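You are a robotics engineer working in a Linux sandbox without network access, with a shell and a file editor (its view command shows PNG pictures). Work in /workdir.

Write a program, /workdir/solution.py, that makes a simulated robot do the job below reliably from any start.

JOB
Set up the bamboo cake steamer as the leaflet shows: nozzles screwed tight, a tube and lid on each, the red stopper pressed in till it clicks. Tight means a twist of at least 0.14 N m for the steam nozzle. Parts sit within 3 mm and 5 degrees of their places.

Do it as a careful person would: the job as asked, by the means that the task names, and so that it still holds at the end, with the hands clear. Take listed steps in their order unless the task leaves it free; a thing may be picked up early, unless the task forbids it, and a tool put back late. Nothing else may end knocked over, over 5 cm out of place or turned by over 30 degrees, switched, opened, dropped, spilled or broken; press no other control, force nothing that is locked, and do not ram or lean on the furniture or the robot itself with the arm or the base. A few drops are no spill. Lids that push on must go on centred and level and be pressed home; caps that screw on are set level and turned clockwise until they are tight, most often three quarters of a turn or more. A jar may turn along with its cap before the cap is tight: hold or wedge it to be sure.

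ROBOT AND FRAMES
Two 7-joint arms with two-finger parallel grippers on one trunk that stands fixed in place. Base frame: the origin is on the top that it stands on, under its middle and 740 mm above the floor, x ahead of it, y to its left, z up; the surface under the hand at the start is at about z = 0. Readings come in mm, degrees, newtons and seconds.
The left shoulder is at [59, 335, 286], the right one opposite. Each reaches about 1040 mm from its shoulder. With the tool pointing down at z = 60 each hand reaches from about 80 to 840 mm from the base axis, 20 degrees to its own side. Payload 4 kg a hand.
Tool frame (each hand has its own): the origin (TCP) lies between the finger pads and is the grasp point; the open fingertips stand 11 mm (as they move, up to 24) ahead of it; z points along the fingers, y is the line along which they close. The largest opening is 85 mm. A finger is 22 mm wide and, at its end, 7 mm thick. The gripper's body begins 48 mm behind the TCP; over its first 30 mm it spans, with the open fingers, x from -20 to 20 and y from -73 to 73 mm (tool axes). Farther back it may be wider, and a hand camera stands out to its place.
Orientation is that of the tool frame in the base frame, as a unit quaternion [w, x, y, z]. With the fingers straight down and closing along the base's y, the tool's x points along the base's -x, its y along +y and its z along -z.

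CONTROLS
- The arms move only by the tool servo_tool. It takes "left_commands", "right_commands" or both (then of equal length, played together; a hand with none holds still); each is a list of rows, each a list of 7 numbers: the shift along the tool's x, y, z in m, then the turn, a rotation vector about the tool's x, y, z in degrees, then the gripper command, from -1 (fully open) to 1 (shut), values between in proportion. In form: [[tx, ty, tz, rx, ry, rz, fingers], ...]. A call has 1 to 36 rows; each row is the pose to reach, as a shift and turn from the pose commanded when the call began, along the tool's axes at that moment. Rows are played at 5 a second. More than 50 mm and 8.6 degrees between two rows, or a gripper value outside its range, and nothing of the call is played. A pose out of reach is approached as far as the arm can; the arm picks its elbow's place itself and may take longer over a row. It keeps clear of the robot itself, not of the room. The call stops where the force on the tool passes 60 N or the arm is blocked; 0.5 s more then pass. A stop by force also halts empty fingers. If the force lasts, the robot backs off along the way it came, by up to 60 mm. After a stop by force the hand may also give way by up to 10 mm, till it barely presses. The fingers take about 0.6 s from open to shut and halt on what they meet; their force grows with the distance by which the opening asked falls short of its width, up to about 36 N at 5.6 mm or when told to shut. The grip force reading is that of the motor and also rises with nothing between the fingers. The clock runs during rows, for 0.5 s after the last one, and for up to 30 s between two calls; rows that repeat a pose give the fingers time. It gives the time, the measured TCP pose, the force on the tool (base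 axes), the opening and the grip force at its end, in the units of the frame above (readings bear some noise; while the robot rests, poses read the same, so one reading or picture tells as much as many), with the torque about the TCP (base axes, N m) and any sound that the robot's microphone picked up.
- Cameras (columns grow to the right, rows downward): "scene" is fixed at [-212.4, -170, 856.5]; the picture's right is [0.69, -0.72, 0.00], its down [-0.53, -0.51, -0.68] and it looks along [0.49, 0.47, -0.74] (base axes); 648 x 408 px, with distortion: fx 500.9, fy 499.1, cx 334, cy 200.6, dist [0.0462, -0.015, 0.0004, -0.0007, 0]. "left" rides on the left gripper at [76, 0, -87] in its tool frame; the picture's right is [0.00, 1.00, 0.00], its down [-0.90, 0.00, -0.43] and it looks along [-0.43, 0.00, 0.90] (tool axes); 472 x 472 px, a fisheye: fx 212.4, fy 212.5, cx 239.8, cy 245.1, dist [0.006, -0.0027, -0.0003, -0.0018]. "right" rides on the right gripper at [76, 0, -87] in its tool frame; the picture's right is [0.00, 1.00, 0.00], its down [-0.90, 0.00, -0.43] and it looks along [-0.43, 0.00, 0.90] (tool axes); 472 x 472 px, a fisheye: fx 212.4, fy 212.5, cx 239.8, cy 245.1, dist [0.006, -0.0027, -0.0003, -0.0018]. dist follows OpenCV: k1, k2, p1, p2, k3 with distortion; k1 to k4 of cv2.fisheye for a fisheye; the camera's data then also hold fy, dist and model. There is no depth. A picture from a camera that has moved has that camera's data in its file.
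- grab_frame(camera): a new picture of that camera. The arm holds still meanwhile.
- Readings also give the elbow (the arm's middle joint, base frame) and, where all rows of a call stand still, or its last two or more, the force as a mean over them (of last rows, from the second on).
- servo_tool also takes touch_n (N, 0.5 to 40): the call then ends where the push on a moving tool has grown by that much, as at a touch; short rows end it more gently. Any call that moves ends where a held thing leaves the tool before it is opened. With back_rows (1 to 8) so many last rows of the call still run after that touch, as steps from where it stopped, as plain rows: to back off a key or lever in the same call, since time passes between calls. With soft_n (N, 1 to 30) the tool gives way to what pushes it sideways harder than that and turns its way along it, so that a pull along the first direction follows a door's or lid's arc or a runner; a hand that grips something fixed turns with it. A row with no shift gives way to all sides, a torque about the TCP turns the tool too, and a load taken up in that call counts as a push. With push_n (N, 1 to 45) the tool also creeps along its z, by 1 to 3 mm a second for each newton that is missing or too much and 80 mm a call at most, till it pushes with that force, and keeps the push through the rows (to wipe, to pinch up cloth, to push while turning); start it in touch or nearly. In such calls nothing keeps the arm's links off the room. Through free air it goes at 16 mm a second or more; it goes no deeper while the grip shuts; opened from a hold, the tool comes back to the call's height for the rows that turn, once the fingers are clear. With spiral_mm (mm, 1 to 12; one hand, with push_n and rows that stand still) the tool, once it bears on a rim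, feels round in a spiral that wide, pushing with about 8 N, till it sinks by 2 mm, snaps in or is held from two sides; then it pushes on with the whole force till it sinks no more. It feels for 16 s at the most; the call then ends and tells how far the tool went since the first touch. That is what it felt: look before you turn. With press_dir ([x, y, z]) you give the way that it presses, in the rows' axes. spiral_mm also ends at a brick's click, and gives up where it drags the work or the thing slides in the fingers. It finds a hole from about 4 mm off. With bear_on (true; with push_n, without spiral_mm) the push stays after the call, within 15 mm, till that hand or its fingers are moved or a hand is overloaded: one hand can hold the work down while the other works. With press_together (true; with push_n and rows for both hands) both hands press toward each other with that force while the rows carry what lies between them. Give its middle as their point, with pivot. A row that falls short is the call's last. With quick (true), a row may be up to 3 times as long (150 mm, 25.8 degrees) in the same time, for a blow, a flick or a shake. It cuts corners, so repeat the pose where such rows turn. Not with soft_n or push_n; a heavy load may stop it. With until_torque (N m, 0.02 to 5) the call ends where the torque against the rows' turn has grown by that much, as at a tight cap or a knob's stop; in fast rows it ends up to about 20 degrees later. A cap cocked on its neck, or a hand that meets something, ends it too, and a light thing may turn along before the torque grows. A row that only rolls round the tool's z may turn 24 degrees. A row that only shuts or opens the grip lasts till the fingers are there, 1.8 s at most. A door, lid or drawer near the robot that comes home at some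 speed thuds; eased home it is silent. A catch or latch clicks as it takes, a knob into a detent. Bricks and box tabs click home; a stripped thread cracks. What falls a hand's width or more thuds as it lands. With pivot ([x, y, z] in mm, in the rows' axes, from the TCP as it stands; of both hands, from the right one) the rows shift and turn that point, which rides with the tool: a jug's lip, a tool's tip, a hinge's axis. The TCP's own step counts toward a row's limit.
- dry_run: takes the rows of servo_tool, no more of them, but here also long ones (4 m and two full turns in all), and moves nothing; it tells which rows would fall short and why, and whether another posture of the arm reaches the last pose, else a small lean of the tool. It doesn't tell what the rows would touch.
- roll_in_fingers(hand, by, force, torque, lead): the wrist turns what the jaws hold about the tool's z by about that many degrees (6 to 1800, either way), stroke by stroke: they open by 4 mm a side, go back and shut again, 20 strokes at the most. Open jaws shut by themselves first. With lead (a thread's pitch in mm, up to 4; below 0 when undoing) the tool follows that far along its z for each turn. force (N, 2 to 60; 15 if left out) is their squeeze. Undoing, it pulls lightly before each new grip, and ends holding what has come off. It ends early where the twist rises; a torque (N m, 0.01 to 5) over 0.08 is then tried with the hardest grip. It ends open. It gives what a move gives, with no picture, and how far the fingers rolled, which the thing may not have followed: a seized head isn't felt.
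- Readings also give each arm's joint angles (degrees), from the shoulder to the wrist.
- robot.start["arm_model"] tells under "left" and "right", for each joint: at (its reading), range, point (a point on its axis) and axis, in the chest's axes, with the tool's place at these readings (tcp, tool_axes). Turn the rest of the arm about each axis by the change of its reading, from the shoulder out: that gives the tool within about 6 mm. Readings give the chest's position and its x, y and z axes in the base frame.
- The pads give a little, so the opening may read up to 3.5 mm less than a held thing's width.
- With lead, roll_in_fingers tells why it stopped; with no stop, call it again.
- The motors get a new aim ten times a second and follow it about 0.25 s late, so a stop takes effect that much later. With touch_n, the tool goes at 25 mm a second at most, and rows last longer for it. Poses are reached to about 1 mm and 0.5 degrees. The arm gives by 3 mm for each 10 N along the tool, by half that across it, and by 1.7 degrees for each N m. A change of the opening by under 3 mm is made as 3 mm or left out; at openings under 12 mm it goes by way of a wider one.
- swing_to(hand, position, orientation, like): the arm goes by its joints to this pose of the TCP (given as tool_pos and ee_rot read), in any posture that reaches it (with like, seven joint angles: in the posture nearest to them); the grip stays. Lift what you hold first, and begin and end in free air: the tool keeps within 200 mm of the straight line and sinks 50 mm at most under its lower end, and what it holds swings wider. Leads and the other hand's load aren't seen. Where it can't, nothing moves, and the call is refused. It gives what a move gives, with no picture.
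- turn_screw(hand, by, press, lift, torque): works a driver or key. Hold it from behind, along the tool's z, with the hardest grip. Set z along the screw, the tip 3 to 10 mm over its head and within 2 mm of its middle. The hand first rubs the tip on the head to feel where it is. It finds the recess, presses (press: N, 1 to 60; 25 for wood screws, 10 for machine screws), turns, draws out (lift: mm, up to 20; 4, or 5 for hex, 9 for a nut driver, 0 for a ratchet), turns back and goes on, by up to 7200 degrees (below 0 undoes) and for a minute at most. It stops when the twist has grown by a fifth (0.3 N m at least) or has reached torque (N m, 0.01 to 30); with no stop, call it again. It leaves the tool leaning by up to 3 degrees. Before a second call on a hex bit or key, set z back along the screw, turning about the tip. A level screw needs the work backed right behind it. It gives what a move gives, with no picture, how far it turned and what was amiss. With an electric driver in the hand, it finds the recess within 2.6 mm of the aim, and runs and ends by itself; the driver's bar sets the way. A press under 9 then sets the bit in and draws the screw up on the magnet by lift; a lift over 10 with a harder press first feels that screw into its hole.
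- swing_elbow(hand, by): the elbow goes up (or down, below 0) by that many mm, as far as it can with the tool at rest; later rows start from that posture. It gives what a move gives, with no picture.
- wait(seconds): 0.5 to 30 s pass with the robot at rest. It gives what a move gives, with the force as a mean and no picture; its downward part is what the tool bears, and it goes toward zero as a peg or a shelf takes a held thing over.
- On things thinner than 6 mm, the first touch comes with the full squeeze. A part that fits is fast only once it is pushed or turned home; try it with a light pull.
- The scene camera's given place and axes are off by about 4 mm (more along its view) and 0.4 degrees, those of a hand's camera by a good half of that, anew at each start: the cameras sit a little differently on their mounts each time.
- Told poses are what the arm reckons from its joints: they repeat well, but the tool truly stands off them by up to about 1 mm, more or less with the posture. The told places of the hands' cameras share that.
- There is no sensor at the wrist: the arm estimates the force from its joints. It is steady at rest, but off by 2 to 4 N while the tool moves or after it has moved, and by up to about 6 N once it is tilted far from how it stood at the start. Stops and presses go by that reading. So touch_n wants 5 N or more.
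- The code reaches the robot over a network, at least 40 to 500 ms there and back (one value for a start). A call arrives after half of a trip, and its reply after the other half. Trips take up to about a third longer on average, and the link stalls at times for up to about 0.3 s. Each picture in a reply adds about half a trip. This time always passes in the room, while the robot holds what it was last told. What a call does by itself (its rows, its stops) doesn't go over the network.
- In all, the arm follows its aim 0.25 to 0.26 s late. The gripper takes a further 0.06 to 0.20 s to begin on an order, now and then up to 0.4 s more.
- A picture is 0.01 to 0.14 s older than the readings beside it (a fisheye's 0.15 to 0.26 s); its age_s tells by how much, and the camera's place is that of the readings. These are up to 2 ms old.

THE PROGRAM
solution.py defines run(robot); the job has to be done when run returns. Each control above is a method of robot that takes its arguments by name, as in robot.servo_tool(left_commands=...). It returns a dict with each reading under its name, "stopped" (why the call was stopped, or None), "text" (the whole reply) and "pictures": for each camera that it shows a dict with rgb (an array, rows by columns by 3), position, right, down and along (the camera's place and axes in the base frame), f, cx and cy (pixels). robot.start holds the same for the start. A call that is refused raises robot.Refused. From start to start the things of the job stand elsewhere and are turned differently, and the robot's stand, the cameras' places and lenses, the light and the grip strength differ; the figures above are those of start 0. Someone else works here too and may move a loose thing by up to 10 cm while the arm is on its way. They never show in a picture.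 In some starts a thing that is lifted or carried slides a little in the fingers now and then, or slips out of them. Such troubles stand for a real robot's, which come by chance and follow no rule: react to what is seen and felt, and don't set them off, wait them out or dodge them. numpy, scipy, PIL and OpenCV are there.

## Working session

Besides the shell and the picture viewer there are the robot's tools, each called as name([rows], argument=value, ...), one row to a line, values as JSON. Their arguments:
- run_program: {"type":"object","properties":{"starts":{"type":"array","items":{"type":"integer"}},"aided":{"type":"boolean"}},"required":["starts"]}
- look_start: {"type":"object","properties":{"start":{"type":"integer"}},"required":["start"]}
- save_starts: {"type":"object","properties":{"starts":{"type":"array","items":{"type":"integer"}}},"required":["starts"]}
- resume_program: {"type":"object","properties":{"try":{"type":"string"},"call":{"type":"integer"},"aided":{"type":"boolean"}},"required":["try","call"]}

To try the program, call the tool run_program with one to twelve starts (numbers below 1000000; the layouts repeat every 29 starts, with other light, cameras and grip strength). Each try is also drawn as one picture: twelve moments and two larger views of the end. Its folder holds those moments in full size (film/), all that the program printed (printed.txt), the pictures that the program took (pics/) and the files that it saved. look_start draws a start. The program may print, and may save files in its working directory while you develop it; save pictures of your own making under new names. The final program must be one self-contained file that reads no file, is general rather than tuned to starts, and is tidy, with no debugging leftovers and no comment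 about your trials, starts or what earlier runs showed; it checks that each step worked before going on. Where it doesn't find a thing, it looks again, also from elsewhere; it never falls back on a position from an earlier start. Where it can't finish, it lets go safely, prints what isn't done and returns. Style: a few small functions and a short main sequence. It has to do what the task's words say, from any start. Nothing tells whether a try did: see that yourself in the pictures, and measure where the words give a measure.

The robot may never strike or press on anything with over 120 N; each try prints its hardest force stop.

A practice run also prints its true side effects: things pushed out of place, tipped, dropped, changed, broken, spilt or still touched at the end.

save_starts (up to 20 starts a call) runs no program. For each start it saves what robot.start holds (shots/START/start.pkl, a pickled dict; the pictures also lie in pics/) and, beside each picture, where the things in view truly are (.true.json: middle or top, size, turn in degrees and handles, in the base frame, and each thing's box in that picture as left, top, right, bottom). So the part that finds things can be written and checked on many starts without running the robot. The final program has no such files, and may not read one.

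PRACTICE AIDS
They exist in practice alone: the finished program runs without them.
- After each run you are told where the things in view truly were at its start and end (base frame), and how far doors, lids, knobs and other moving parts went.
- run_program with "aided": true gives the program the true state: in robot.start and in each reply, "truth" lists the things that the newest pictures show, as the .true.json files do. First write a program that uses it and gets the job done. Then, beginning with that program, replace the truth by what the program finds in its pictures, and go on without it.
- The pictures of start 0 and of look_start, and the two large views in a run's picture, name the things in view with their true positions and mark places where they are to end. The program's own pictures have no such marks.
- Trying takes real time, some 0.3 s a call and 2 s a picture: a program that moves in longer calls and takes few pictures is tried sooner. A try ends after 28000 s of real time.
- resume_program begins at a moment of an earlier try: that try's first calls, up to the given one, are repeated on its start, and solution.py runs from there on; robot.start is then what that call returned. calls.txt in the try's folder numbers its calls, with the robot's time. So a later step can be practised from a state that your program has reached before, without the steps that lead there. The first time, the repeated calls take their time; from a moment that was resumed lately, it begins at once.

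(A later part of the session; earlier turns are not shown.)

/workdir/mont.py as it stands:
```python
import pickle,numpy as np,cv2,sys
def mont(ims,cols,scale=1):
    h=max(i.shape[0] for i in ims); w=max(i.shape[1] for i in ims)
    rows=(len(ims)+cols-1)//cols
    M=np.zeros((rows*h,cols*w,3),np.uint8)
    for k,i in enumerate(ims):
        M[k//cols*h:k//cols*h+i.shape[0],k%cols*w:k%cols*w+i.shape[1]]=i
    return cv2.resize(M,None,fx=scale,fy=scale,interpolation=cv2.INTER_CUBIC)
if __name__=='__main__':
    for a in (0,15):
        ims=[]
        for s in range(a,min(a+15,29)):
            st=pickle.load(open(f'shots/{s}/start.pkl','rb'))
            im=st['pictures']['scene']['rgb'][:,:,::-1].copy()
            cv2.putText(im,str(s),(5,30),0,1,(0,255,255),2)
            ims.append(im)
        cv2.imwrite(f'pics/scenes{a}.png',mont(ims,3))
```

View /workdir/pics/scenes0.png

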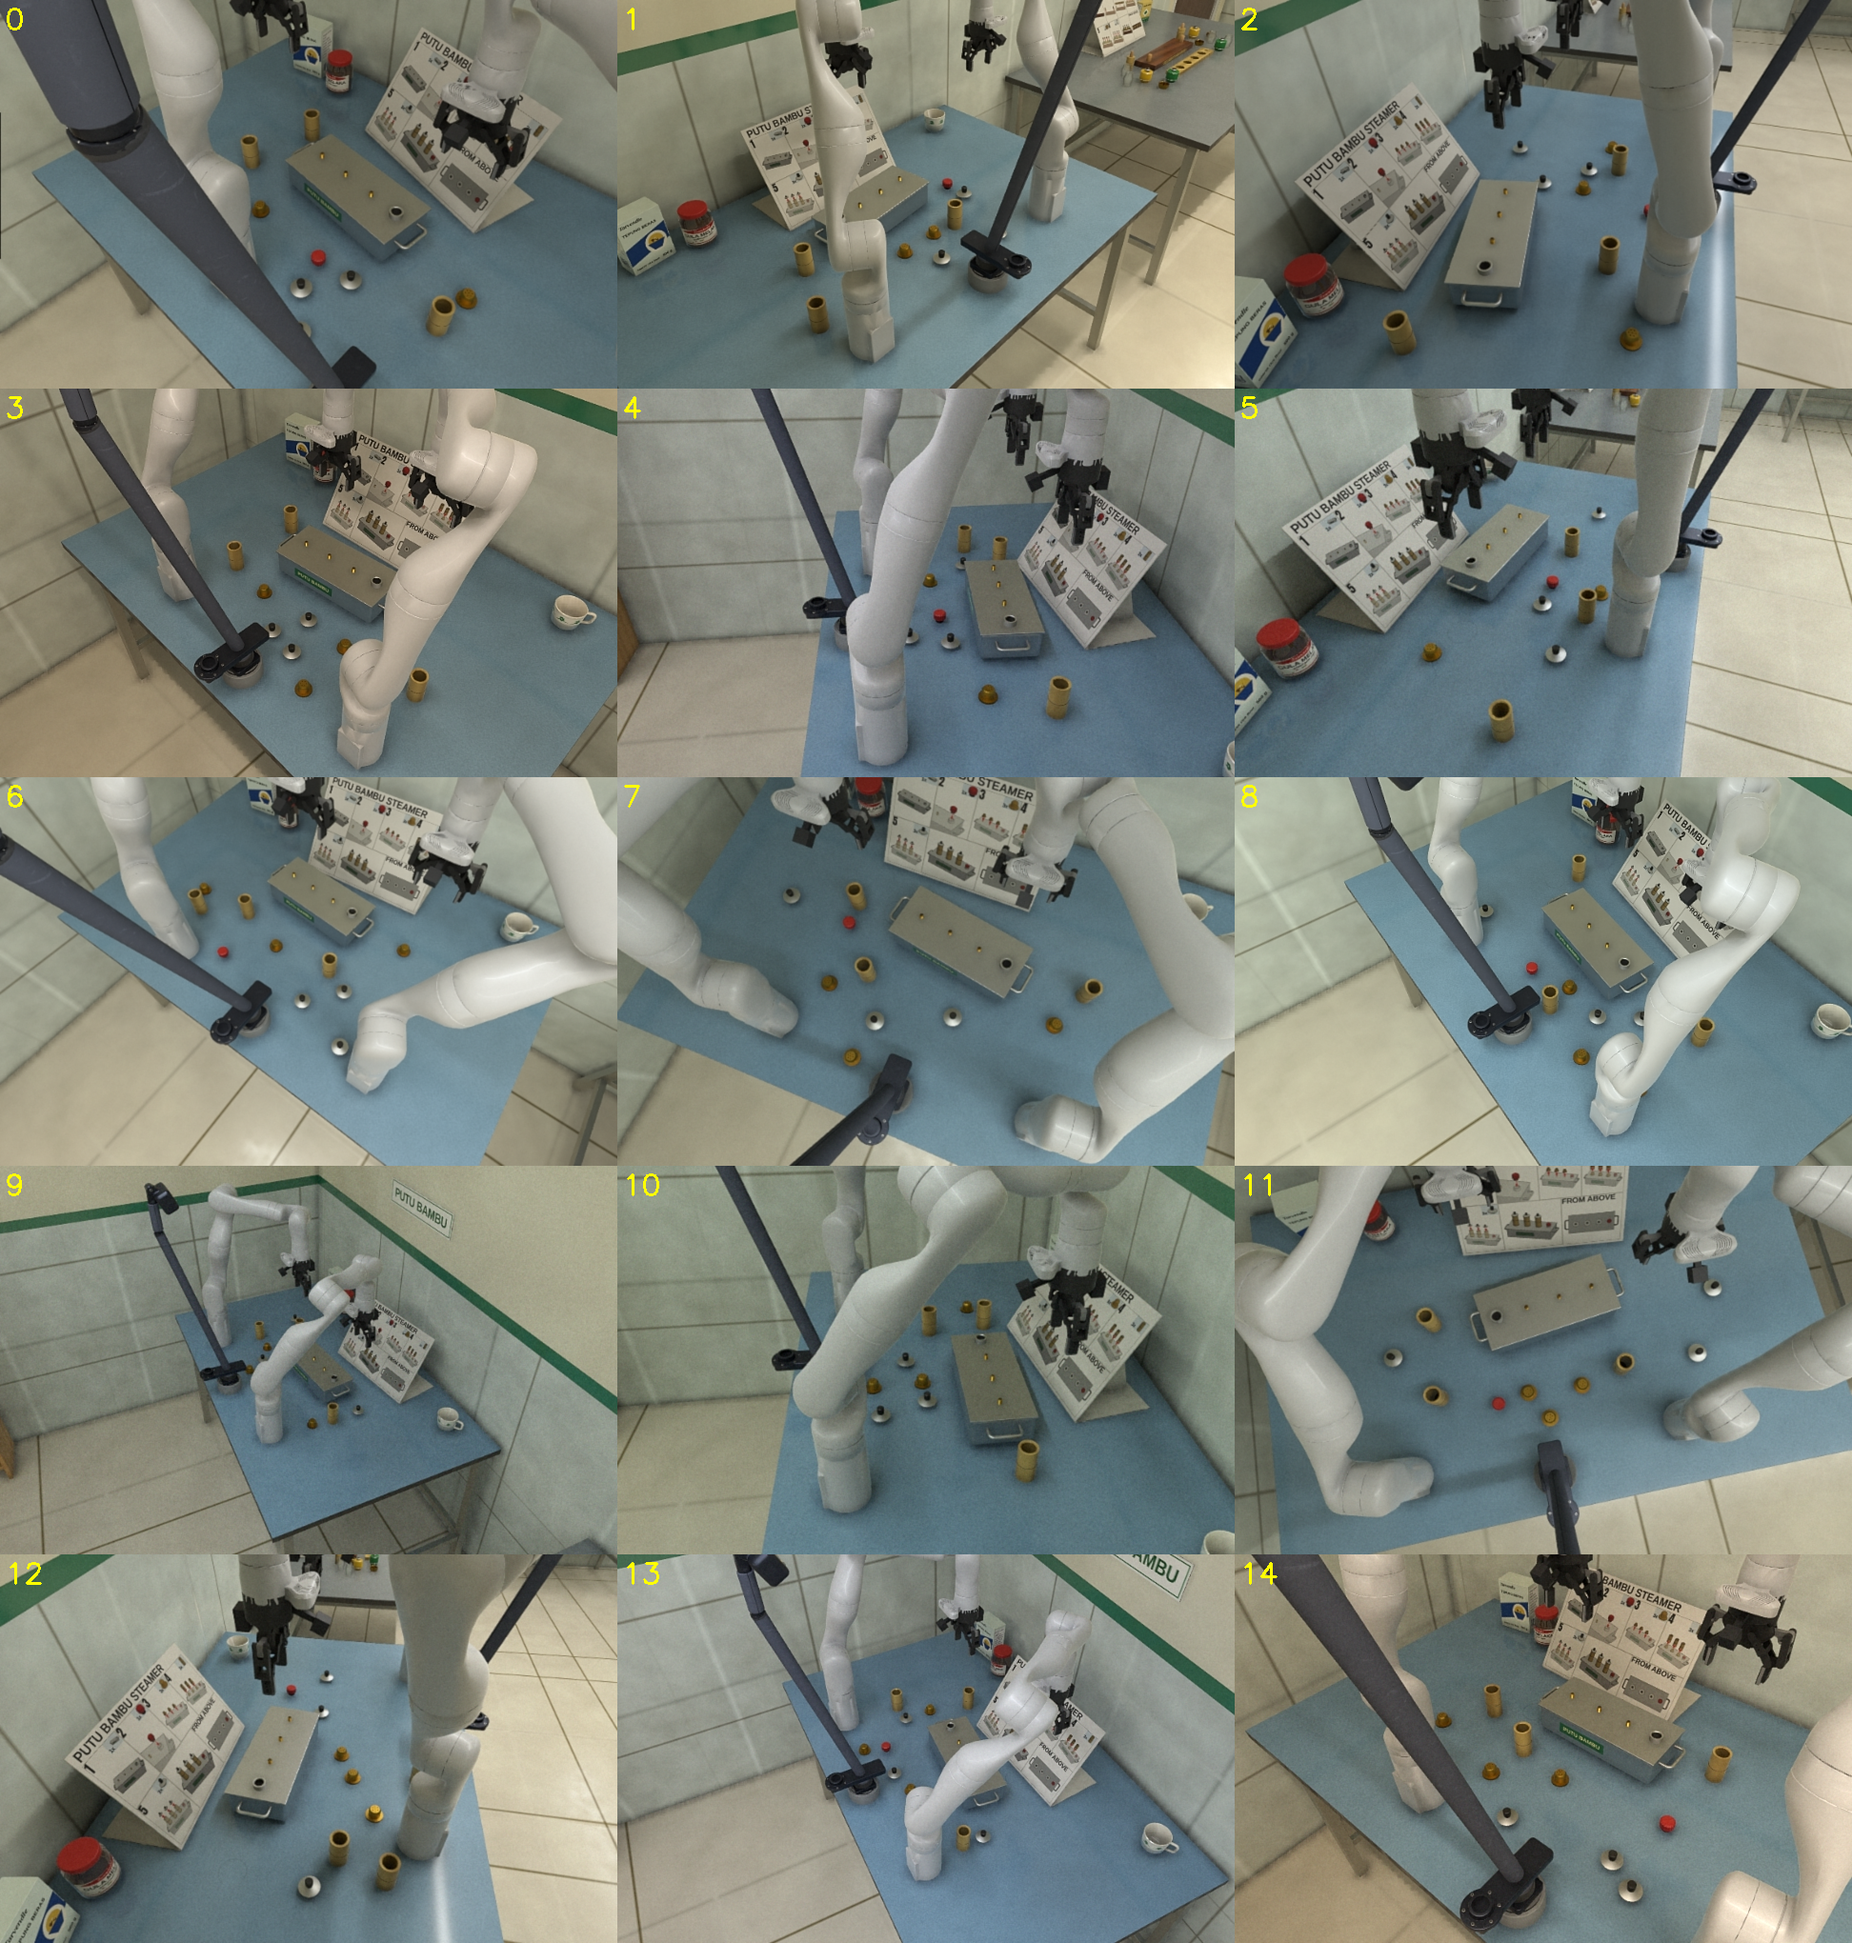

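View /workdir/pics/scenes15.png

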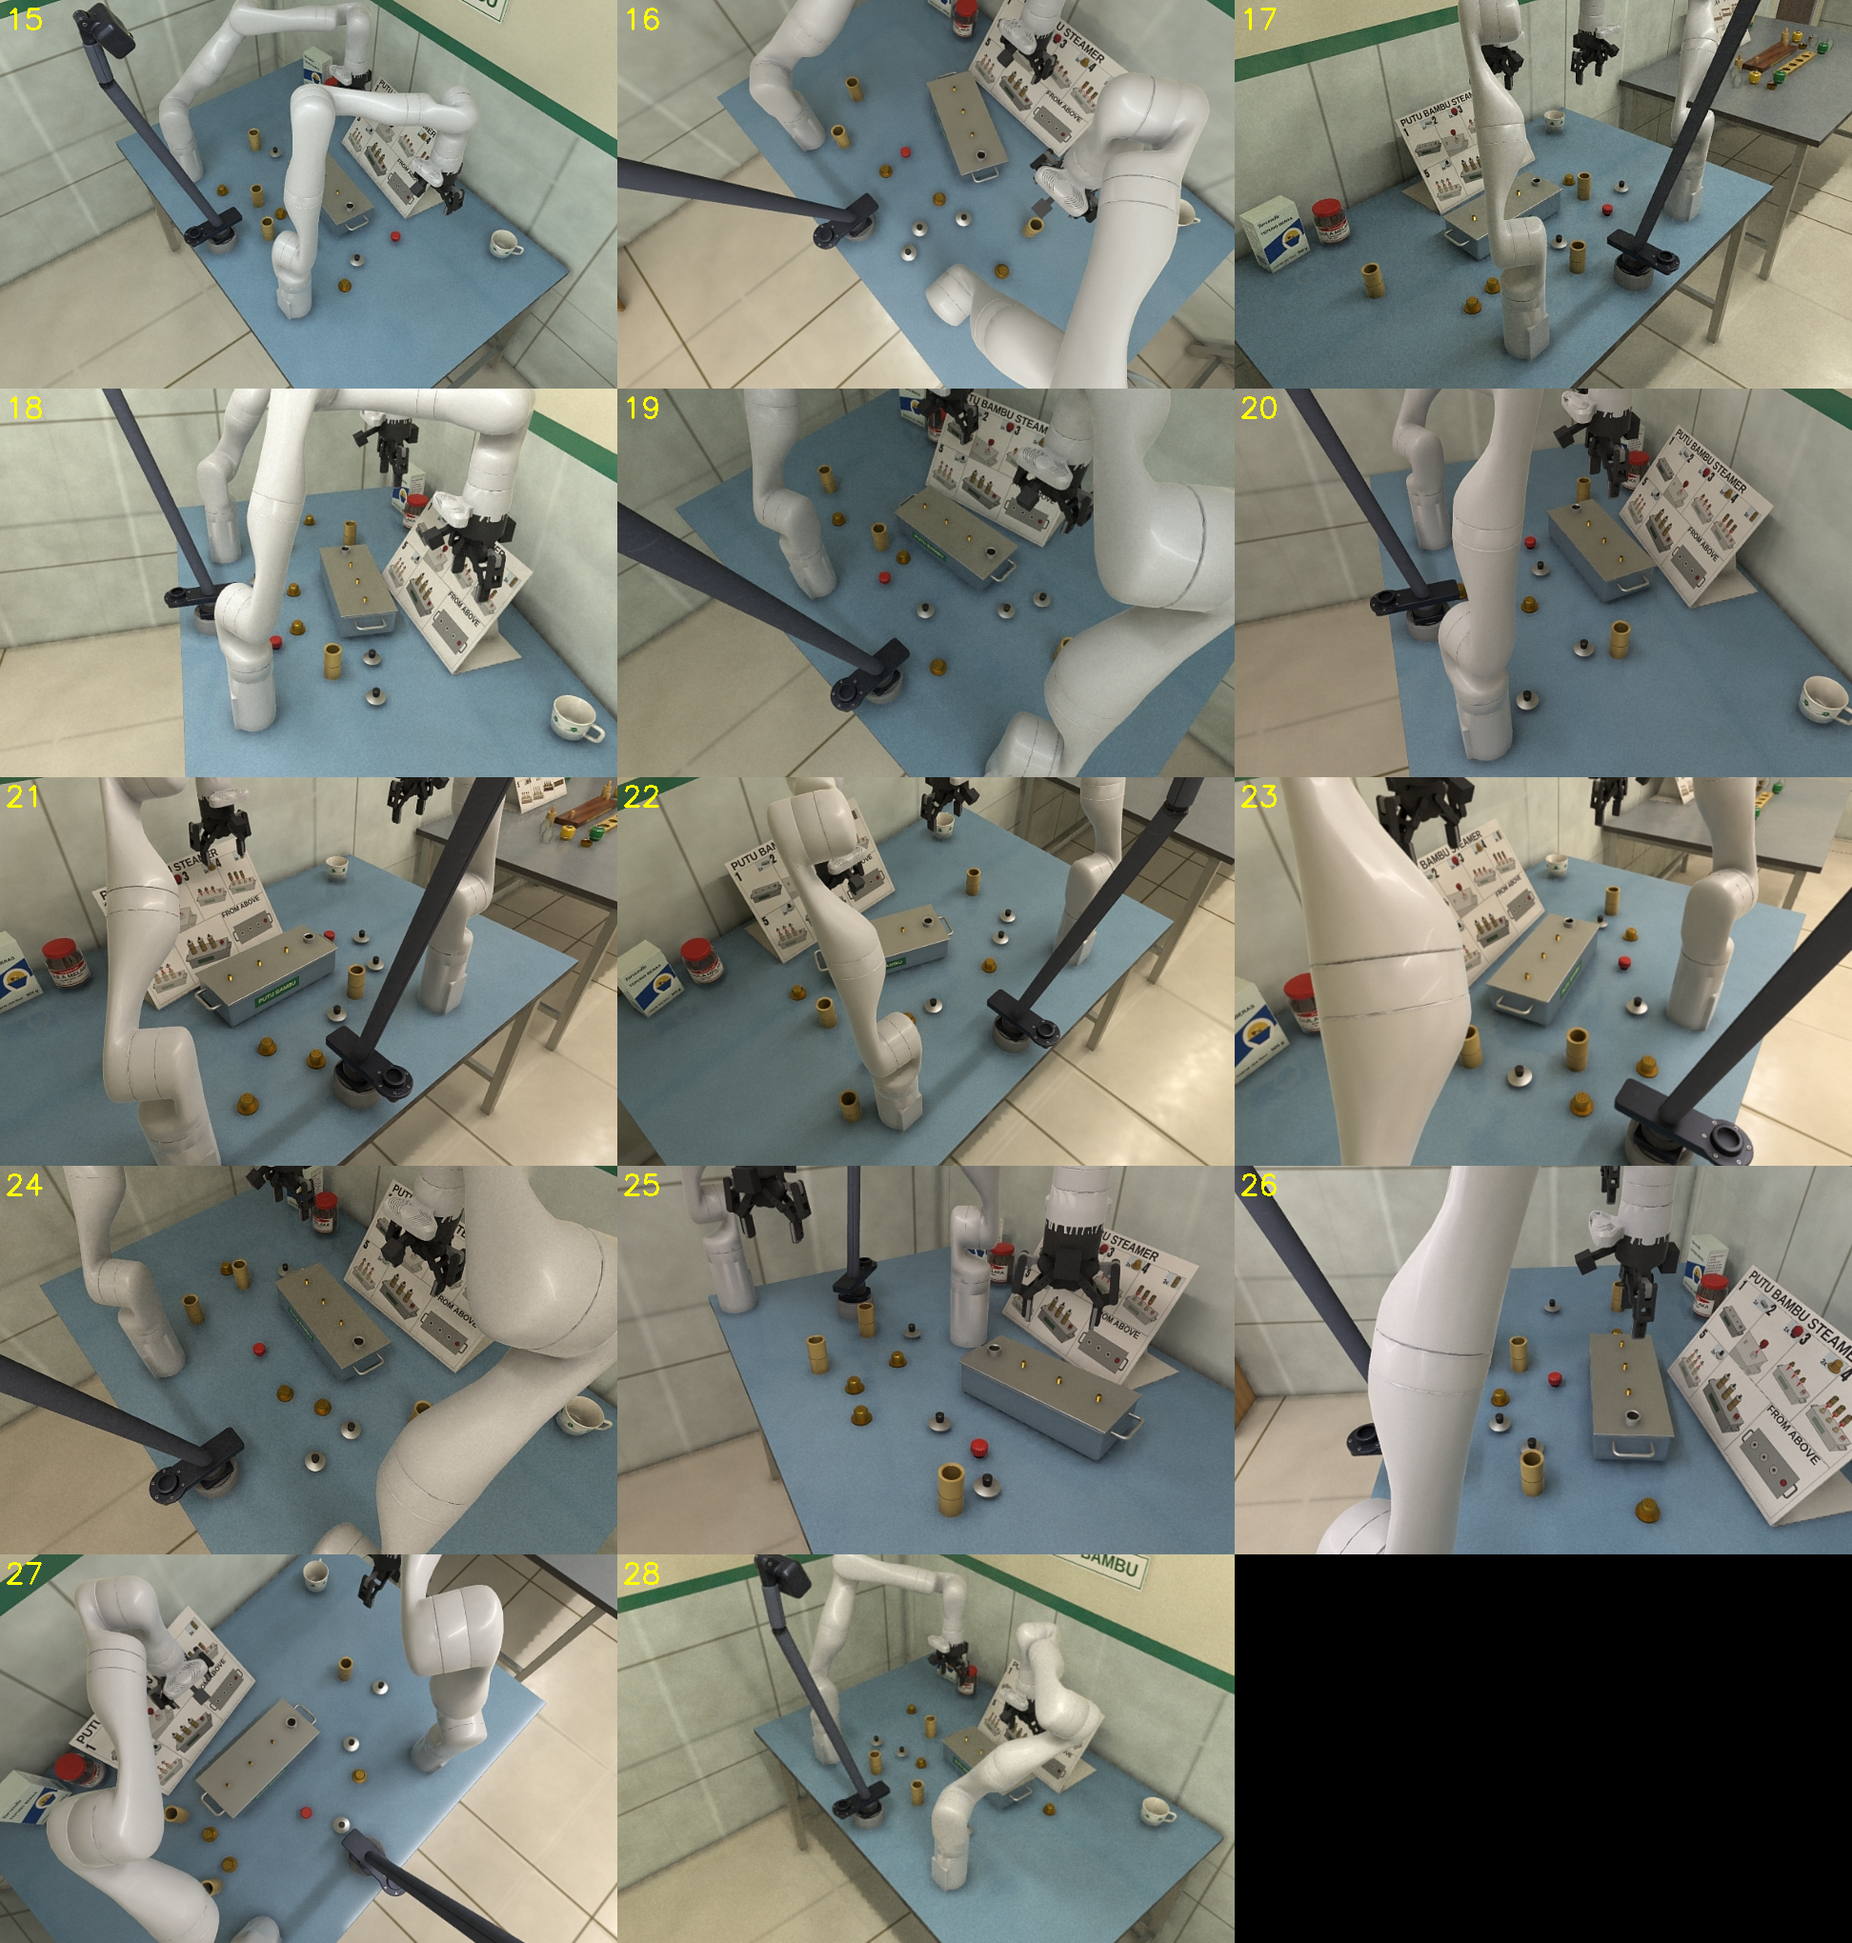

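```bash
cd /workdir; cat > lib0.py <<'E'
import numpy as np, cv2, pickle, math
from scipy.spatial.transform import Rotation as Rot

def down(yaw=0.0, pitch=0.0):
    return Rot.from_euler('z', yaw, degrees=True) * Rot.from_euler('y', -pitch, degrees=True) * Rot.from_quat([0,1,0,0])

class Arm:
    def __init__(s, robot, side, st):
        s.r, s.side, s.st, s.g = robot, side, st, -1.0
    @property
    def pos(s): return np.array(s.st['now'][s.side+'_tool_pos'], float)
    @property
    def rot(s):
        w,x,y,z = s.st['now'][s.side+'_ee_rot']; return Rot.from_quat([x,y,z,w])
    def note(s, out):
        s.st['now'] = {**s.st['now'], **out}
        return out
    def rows(s, p, R=None, step=45., turn=8., g=None):
        p0, R0 = s.pos, s.rot
        R = R0 if R is None else R
        d = R0.inv().apply(np.array(p,float)-p0); v = (R0.inv()*R).as_rotvec(degrees=True)
        n = max(1, math.ceil(np.linalg.norm(d)/step), math.ceil(np.linalg.norm(v)/turn))
        g = s.g if g is None else g
        return [[*(d*k/n/1000), *(v*k/n), g] for k in range(1,n+1)]
    def servo(s, rows, **kw):
        s.g = rows[-1][6]
        return s.note(s.r.servo_tool(**{s.side+'_commands': [[float(x) for x in r] for r in rows]}, **kw))
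    def move(s, p, R=None, step=45., turn=8., g=None, **kw):
        while True:
            rows = s.rows(p, R, step, turn, g)
            out = s.servo(rows[:36], **kw)
            if len(rows) <= 36 or out['stopped']: return out
    def pic(s):
        return s.r.grab_frame(camera=s.side)
    def show(s, tag):
        n=s.st['now']; h=s.side
        print(tag, 't',n['clock'], n[h+'_tool_pos'], n[h+'_ee_rot'], 'F',n[h+'_contact_force'], 'T',n[h+'_wrist_torque'], 'op',n[h+'_opening'], n[h+'_gripper_force'], 'J',n[h+'_joint angles'], n['stopped'])
E
cat lib0.py > solution.py; cat >> solution.py <<'E'

def run(robot):
    st={'now':robot.start}
    L,R=Arm(robot,'left',st),Arm(robot,'right',st)
    print([m for m in dir(robot) if not m.startswith('_')])
    o=R.move([374,-250,330]); print(o['text']); print(o.keys(), list(o.get('pictures',{}).keys()))
    CAM=np.array([76,0,-87.])
    def look(c,yaw,pitch):
        Rr=down(yaw,pitch); p=np.array(c)-Rr.apply(CAM)
        L.move(p,Rr); L.show('look')
        o=L.pic(); return o
    n=np.array([np.cos(np.radians(-15)),np.sin(np.radians(-15)),0]); l=np.array([-n[1],n[0],0])
    c0=np.array([642,204,0.])
    o=look(c0-n*220+[0,0,330],-15,15); print(o['text']); print(o.keys())
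    for dy in (130,40,-40,-130):
        look(c0-n*100+l*dy+[0,0,290],-15,15)
    L.move(L.pos+[-40,0,40])
    for dy in (-130,0,130):
        look(c0-n*175+l*dy+[0,0,245],-15,15)
    L.move(L.pos+[-60,0,80])
    # parts
    look([375-100,300,280],-6,0)
    look([375-90,200,240],-6,0)
    look([375-90,330,240],-6,0)
    L.move([300,450,200],down(0))
    look([215-76,427+20,140],0,0)
    L.move([300,500,200],down(0))
    look([310-76,564,200],0,0)
    L.move([300,450,200],down(0))
    L.move([260,228,200],down(0))
    look([202-70,208,150],0,0)
    L.move([260,228,250],down(0))
E
```

```text
(no output)
```

run_program(starts=[0], aided=true)

```text
start 0: the program ran to its end; ended at 43 s after 36 calls; force stops 0; side effects: none; picture: runs/003_start0/film.png
truly, at the start (base frame, mm): steam chest middle [375.0, 278.0, 48.0], turned -96.0 degrees; bamboo tube middle [310.0, 564.0, 40.0], turned -14.0 degrees; tube lid middle [58.0, 142.0, 17.0], turned 155.0 degrees; bamboo tube middle [490.0, 523.0, 40.0], turned -115.0 degrees; tube lid middle [129.0, 208.0, 17.0], turned 79.0 degrees; bamboo tube middle [250.0, -38.0, 40.0], turned 17.0 degrees; tube lid middle [212.0, 146.0, 17.0], turned 20.0 degrees; steam nozzle middle [215.0, 427.0, 14.0], turned -8.0 degrees; steam nozzle middle [339.0, -49.0, 14.0], turned -117.0 degrees; steam nozzle middle [197.0, 526.0, 14.0], turned -176.0 degrees; filler stopper middle [202.0, 228.0, 15.0], turned -145.0 degrees; leaflet middle [642.0, 204.0, 133.0], turned -105.0 degrees
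truly, at the end (base frame, mm): steam chest middle [375.0, 278.0, 48.0], turned -96.0 degrees; bamboo tube middle [310.0, 564.0, 40.0], turned -14.0 degrees; tube lid middle [58.0, 142.0, 17.0], turned 155.0 degrees; bamboo tube middle [490.0, 523.0, 40.0], turned -115.0 degrees; tube lid middle [129.0, 208.0, 17.0], turned 79.0 degrees; bamboo tube middle [250.0, -38.0, 40.0], turned 17.0 degrees; tube lid middle [212.0, 146.0, 17.0], turned 20.0 degrees; steam nozzle middle [215.0, 427.0, 14.0], turned -8.0 degrees; steam nozzle middle [339.0, -49.0, 14.0], turned -117.0 degrees; steam nozzle middle [197.0, 526.0, 14.0], turned -176.0 degrees; filler stopper middle [202.0, 228.0, 15.0], turned -145.0 degrees; leaflet middle [642.0, 204.0, 133.0], turned -105.0 degrees; kopitiam cup middle [697.0, -282.0, 33.0], turned -60.0 degrees
est position', 'chest axes', 'truth', 'pictures']) []
look t 5.0 [521.8, 235.4, 265.3] [0.128, 0.129, 0.983, -0.017] F [-0.7, -2.5, 1.6] T [0.38, -0.15, 0.09] op 85.1 0.0 J [15.4, 14.4, 5.9, 99.8, -3.6, 51.2, -173.1] None
taken
dict_keys(['stopped', 'text', 'taken', 'truth', 'pictures'])
look t 7.0 [672.9, 331.9, 226.1] [0.127, 0.129, 0.983, -0.018] F [-0.2, -1.0, 1.1] T [0.2, 0.08, 0.02] op 85.1 0.1 J [1.5, 34.9, 7.4, 74.9, -10.9, 56.9, -156.2] None
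look t 8.5 [647.0, 243.4, 225.8] [0.134, 0.129, 0.982, -0.014] F [-1.2, -1.9, 0.3] T [0.43, -0.12, 0.12] op 85.1 0.0 J [12.0, 31.6, 7.5, 81.0, -7.4, 52.5, -167.5] None
look t 9.9 [627.6, 165.2, 225.3] [0.129, 0.129, 0.983, -0.016] F [-1.9, -1.1, 0.4] T [0.09, -0.14, 0.03] op 85.1 0.0 J [29.1, 32.3, 21.2, 81.3, -14.6, 53.9, -170.1] None
look t 11.2 [604.6, 80.7, 227.2] [0.129, 0.13, 0.983, -0.018] F [-1.3, 0.0, 1.1] T [0.19, 0.03, 0.02] op 85.1 0.0 J [47.6, 35.8, 37.9, 79.5, -24.3, 57.4, -172.3] None
look t 14.0 [531.9, 98.8, 180.8] [0.128, 0.13, 0.983, -0.019] F [-1.4, -1.0, 2.1] T [-0.06, 0.0, 0.14] op 85.1 0.0 J [60.0, 32.9, 49.2, 99.6, -33.4, 46.4, -162.9] None
look t 15.5 [566.3, 225.1, 181.2] [0.13, 0.13, 0.983, -0.016] F [-1.7, -1.5, 1.7] T [0.33, -0.29, 0.1] op 85.1 0.1 J [42.4, 30.7, 46.5, 101.6, -35.6, 45.9, -145.0] None
look t 17.2 [599.0, 350.4, 179.8] [0.13, 0.13, 0.983, -0.016] F [-1.2, -1.6, 0.4] T [0.11, -0.19, 0.12] op 85.1 0.1 J [22.9, 33.3, 43.3, 96.5, -39.0, 50.3, -128.6] None
look t 20.6 [350.6, 291.4, 193.2] [0.001, 0.051, 0.999, 0.001] F [-1.3, -2.0, 0.7] T [0.34, -0.16, -0.03] op 85.1 0.0 J [56.2, 9.0, 55.7, 124.1, -9.4, 51.1, -169.2] None
look t 22.3 [360.8, 191.2, 153.2] [-0.001, 0.054, 0.999, -0.002] F [-0.8, -2.0, 2.2] T [0.35, -0.15, 0.03] op 85.1 0.0 J [69.2, 22.7, 58.7, 122.1, -26.2, 48.9, -168.4] None
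look t 23.8 [360.1, 322.9, 154.1] [-0.001, 0.051, 0.999, -0.001] F [-0.8, -1.2, 2.1] T [0.16, -0.11, -0.04] op 85.1 0.1 J [51.8, 19.5, 64.3, 127.1, -24.4, 47.0, -145.8] None
look t 29.9 [240.2, 448.0, 96.6] [-0.001, -0.003, 1.0, 0.001] F [-2.2, -1.5, 1.8] T [0.33, -0.27, 0.01] op 85.1 0.1 J [-15.2, 13.0, 21.5, 144.9, -11.6, 23.5, -133.5] None
look t 32.9 [309.2, 563.9, 112.1] [-0.001, 0.001, 1.0, 0.003] F [-1.8, -0.4, 2.2] T [0.07, -0.34, -0.02] op 85.1 0.0 J [-26.5, 22.5, 21.7, 122.8, -13.2, 36.8, -122.6] None
look t 40.9 [222.3, 211.2, 98.3] [-0.002, -0.001, 1.0, -0.001] F [-1.4, -1.6, 2.2] T [0.25, -0.19, 0.04] op 85.1 0.1 J [-86.8, -41.1, -86.6, 144.9, -54.6, 53.7, -138.8] None
```

```bash
cd /workdir; ls runs/003_start0 runs/003_start0/*/; cat runs/003_start0/printed.txt | cut -c1-600 | head -40; cat runs/003_start0/calls.txt | cut -c1-200 | head
```

```text
runs/003_start0:
calls.txt
film
film.png
pics
printed.txt
solution.py

runs/003_start0/film/:
00_0s.png
01_5s.png
02_5s.png
03_10s.png
04_16s.png
05_21s.png
06_21s.png
07_26s.png
08_31s.png
09_39s.png
10_39s.png
11_43s.png

runs/003_start0/pics/:
000_left.json
000_left.png
000_right.json
000_right.png
000_scene.json
000_scene.png
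004_left.json
004_left.png
006_left.json
006_left.png
008_left.json
008_left.png
010_left.json
010_left.png
013_left.json
013_left.png
016_left.json
016_left.png
019_left.json
019_left.png
021_left.json
021_left.png
025_left.json
025_left.png
027_left.json
027_left.png
029_left.json
029_left.png
033_left.json
033_left.png
037_left.json
037_left.png
042_left.json
042_left.png
['Refused', 'start']
clock: 2.8
left_tool_pos: [362.2, 484.1, 362.6]
left_ee_rot: [0.0, 0.0, 1.0, 0.0]
left_contact_force: [-0.1, 0.1, 0.0]
left_wrist_torque: [-0.01, 0.0, 0.0]
left_opening: 85.1
left_gripper_force: 0.1
left_joint angles: [-6.8, 3.3, 22.0, 93.1, -1.2, 83.9, -151.1]
left_elbow: [85.0, 338.9, 706.0]
right_tool_pos: [374.2, -249.3, 330.5]
right_ee_rot: [0.0, 0.003, 1.0, 0.001]
right_contact_force: [0.2, 0.9, 0.4]
right_wrist_torque: [-0.23, 0.06, 0.03]
right_opening: 85.1
right_gripper_force: 0.0
right_joint angles: [23.2, 2.1, 9.6, 100.1, -0.5, 77.8, 166.2]
right_elbow: [77.0, -329.0, 706.0]
right joints allow a turn about the tool's z of: [340.0, -10.0]
chest position: [0.1, 0.1, 285.7]
chest axes: [[1.0, 0.0, 0.0], [0.0, 1.0, 0.0], [0.0, 0.0, 1.0]]
dict_keys(['stopped', 'text', 'clock', 'left_tool_pos', 'left_ee_rot', 'left_contact_force', 'left_wrist_torque', 'left_opening', 'left_gripper_force', 'left_joint angles', 'left_elbow', 'right_tool_pos', 'right_ee_rot', 'right_contact_force', 'right_wrist_torque', 'right_opening', 'right_gripper_force', 'right_joint angles', 'right_elbow', "right joints allow a turn about the tool's z of", 'chest position', 'chest axes', 'truth', 'pictures']) []
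look t 5.0 [521.8, 235.4, 265.3] [0.128, 0.129, 0.983, -0.017] F [-0.7, -2.5, 1.6] T [0.38, -0.15, 0.09] op 85.1 0.0 J [15.4, 14.4, 5.9, 99.8, -3.6, 51.2, -173.1] None
taken
dict_keys(['stopped', 'text', 'taken', 'truth', 'pictures'])
look t 7.0 [672.9, 331.9, 226.1] [0.127, 0.129, 0.983, -0.018] F [-0.2, -1.0, 1.1] T [0.2, 0.08, 0.02] op 85.1 0.1 J [1.5, 34.9, 7.4, 74.9, -10.9, 56.9, -156.2] None
look t 8.5 [647.0, 243.4, 225.8] [0.134, 0.129, 0.982, -0.014] F [-1.2, -1.9, 0.3] T [0.43, -0.12, 0.12] op 85.1 0.0 J [12.0, 31.6, 7.5, 81.0, -7.4, 52.5, -167.5] None
look t 9.9 [627.6, 165.2, 225.3] [0.129, 0.129, 0.983, -0.016] F [-1.9, -1.1, 0.4] T [0.09, -0.14, 0.03] op 85.1 0.0 J [29.1, 32.3, 21.2, 81.3, -14.6, 53.9, -170.1] None
look t 11.2 [604.6, 80.7, 227.2] [0.129, 0.13, 0.983, -0.018] F [-1.3, 0.0, 1.1] T [0.19, 0.03, 0.02] op 85.1 0.0 J [47.6, 35.8, 37.9, 79.5, -24.3, 57.4, -172.3] None
look t 14.0 [531.9, 98.8, 180.8] [0.128, 0.13, 0.983, -0.019] F [-1.4, -1.0, 2.1] T [-0.06, 0.0, 0.14] op 85.1 0.0 J [60.0, 32.9, 49.2, 99.6, -33.4, 46.4, -162.9] None
look t 15.5 [566.3, 225.1, 181.2] [0.13, 0.13, 0.983, -0.016] F [-1.7, -1.5, 1.7] T [0.33, -0.29, 0.1] op 85.1 0.1 J [42.4, 30.7, 46.5, 101.6, -35.6, 45.9, -145.0] None
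look t 17.2 [599.0, 350.4, 179.8] [0.13, 0.13, 0.983, -0.016] F [-1.2, -1.6, 0.4] T [0.11, -0.19, 0.12] op 85.1 0.1 J [22.9, 33.3, 43.3, 96.5, -39.0, 50.3, -128.6] None
look t 20.6 [350.6, 291.4, 193.2] [0.001, 0.051, 0.999, 0.001] F [-1.3, -2.0, 0.7] T [0.34, -0.16, -0.03] op 85.1 0.0 J [56.2, 9.0, 55.7, 124.1, -9.4, 51.1, -169.2] None
look t 22.3 [360.8, 191.2, 153.2] [-0.001, 0.054, 0.999, -0.002] F [-0.8, -2.0, 2.2] T [0.35, -0.15, 0.03] op 85.1 0.0 J [69.2, 22.7, 58.7, 122.1, -26.2, 48.9, -168.4] None
look t 23.8 [360.1, 322.9, 154.1] [-0.001, 0.051, 0.999, -0.001] F [-0.8, -1.2, 2.1] T [0.16, -0.11, -0.04] op 85.1 0.1 J [51.8, 19.5, 64.3, 127.1, -24.4, 47.0, -145.8] None
look t 29.9 [240.2, 448.0, 96.6] [-0.001, -0.003, 1.0, 0.001] F [-2.2, -1.5, 1.8] T [0.33, -0.27, 0.01] op 85.1 0.1 J [-15.2, 13.0, 21.5, 144.9, -11.6, 23.5, -133.5] None
look t 32.9 [309.2, 563.9, 112.1] [-0.001, 0.001, 1.0, 0.003] F [-1.8, -0.4, 2.2] T [0.07, -0.34, -0.02] op 85.1 0.0 J [-26.5, 22.5, 21.7, 122.8, -13.2, 36.8, -122.6] None
look t 40.9 [222.3, 211.2, 98.3] [-0.002, -0.001, 1.0, -0.001] F [-1.4, -1.6, 2.2] T [0.25, -0.19, 0.04] op 85.1 0.1 J [-86.8, -41.1, -86.6, 144.9, -54.6, 53.7, -138.8] None
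1 2.8 s servo_tool
2 5.0 s servo_tool
3 5.2 s grab_frame
4 7.0 s servo_tool
5 7.2 s grab_frame
6 8.5 s servo_tool
7 8.7 s grab_frame
8 9.9 s servo_tool
9 10.0 s grab_frame
10 11.2 s servo_tool
```

View /workdir/runs/003_start0/film.png

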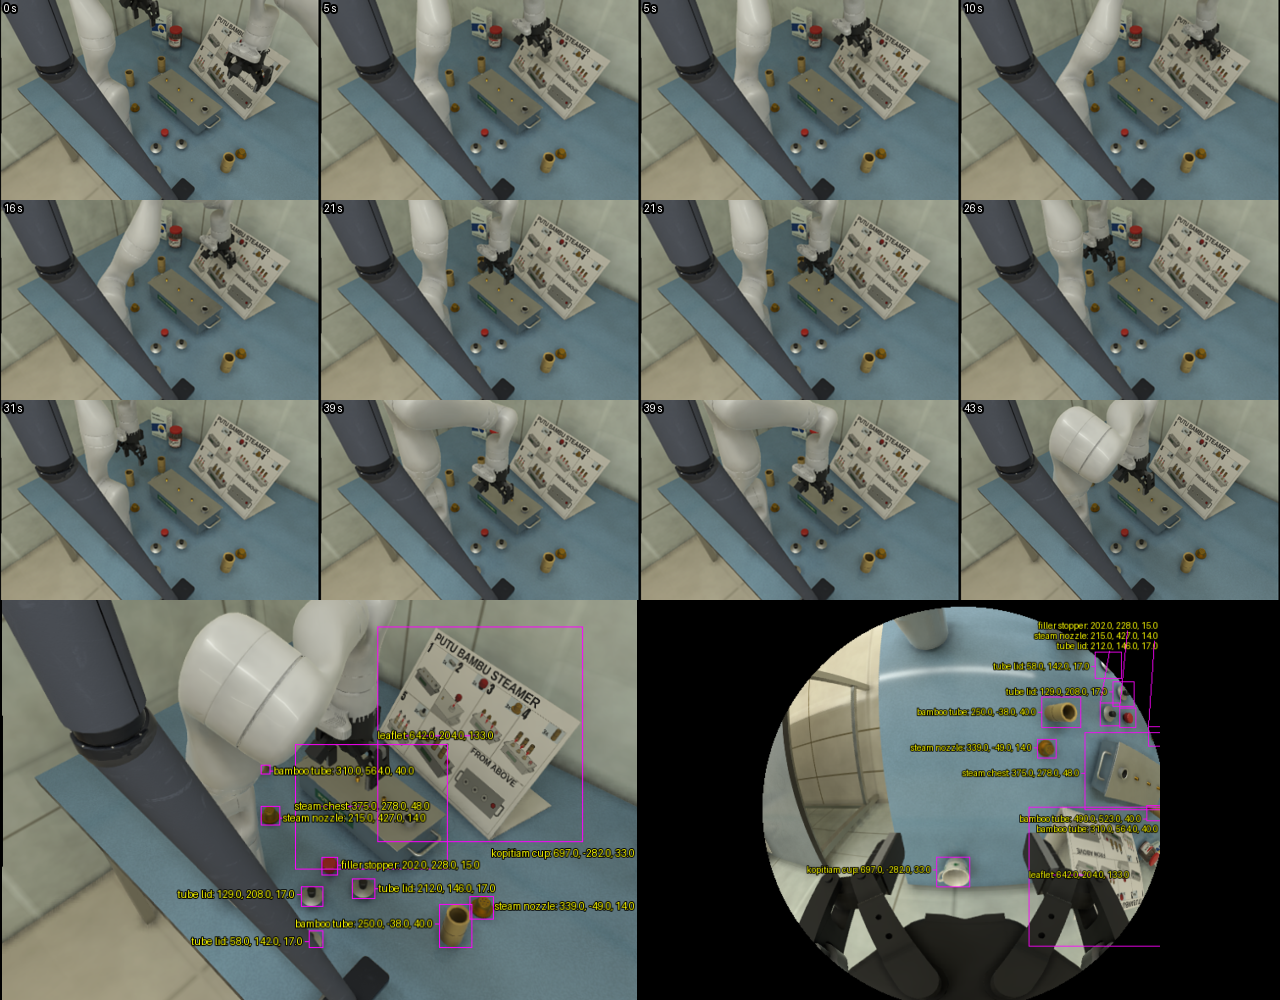

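```bash
cd /workdir; cat > m.py <<'E'
import sys,cv2,numpy as np
from mont import mont
# usage: m.py out cols scale rot files...
out,cols,scale,rot=sys.argv[1],int(sys.argv[2]),float(sys.argv[3]),int(sys.argv[4])
ims=[]
for f in sys.argv[5:]:
    im=cv2.imread(f)
    if rot: im=im[::-1,::-1].copy()
    cv2.putText(im,f.split('/')[-1][:-4],(2,14),0,.5,(0,255,255),1)
    ims.append(im)
cv2.imwrite(out,mont(ims,cols,scale))
E
P=runs/003_start0/pics; python3 m.py pics/a.png 2 2 1 $P/006_left.png $P/008_left.png $P/010_left.png $P/013_left.png;  python3 m.py pics/b.png 2 2 1 $P/004_left.png $P/016_left.png $P/019_left.png $P/021_left.png; python3 m.py pics/c.png 3 1.4 0 $P/025_left.png $P/027_left.png $P/029_left.png $P/033_left.png $P/037_left.png $P/042_left.png
```

```text
(no output)
```

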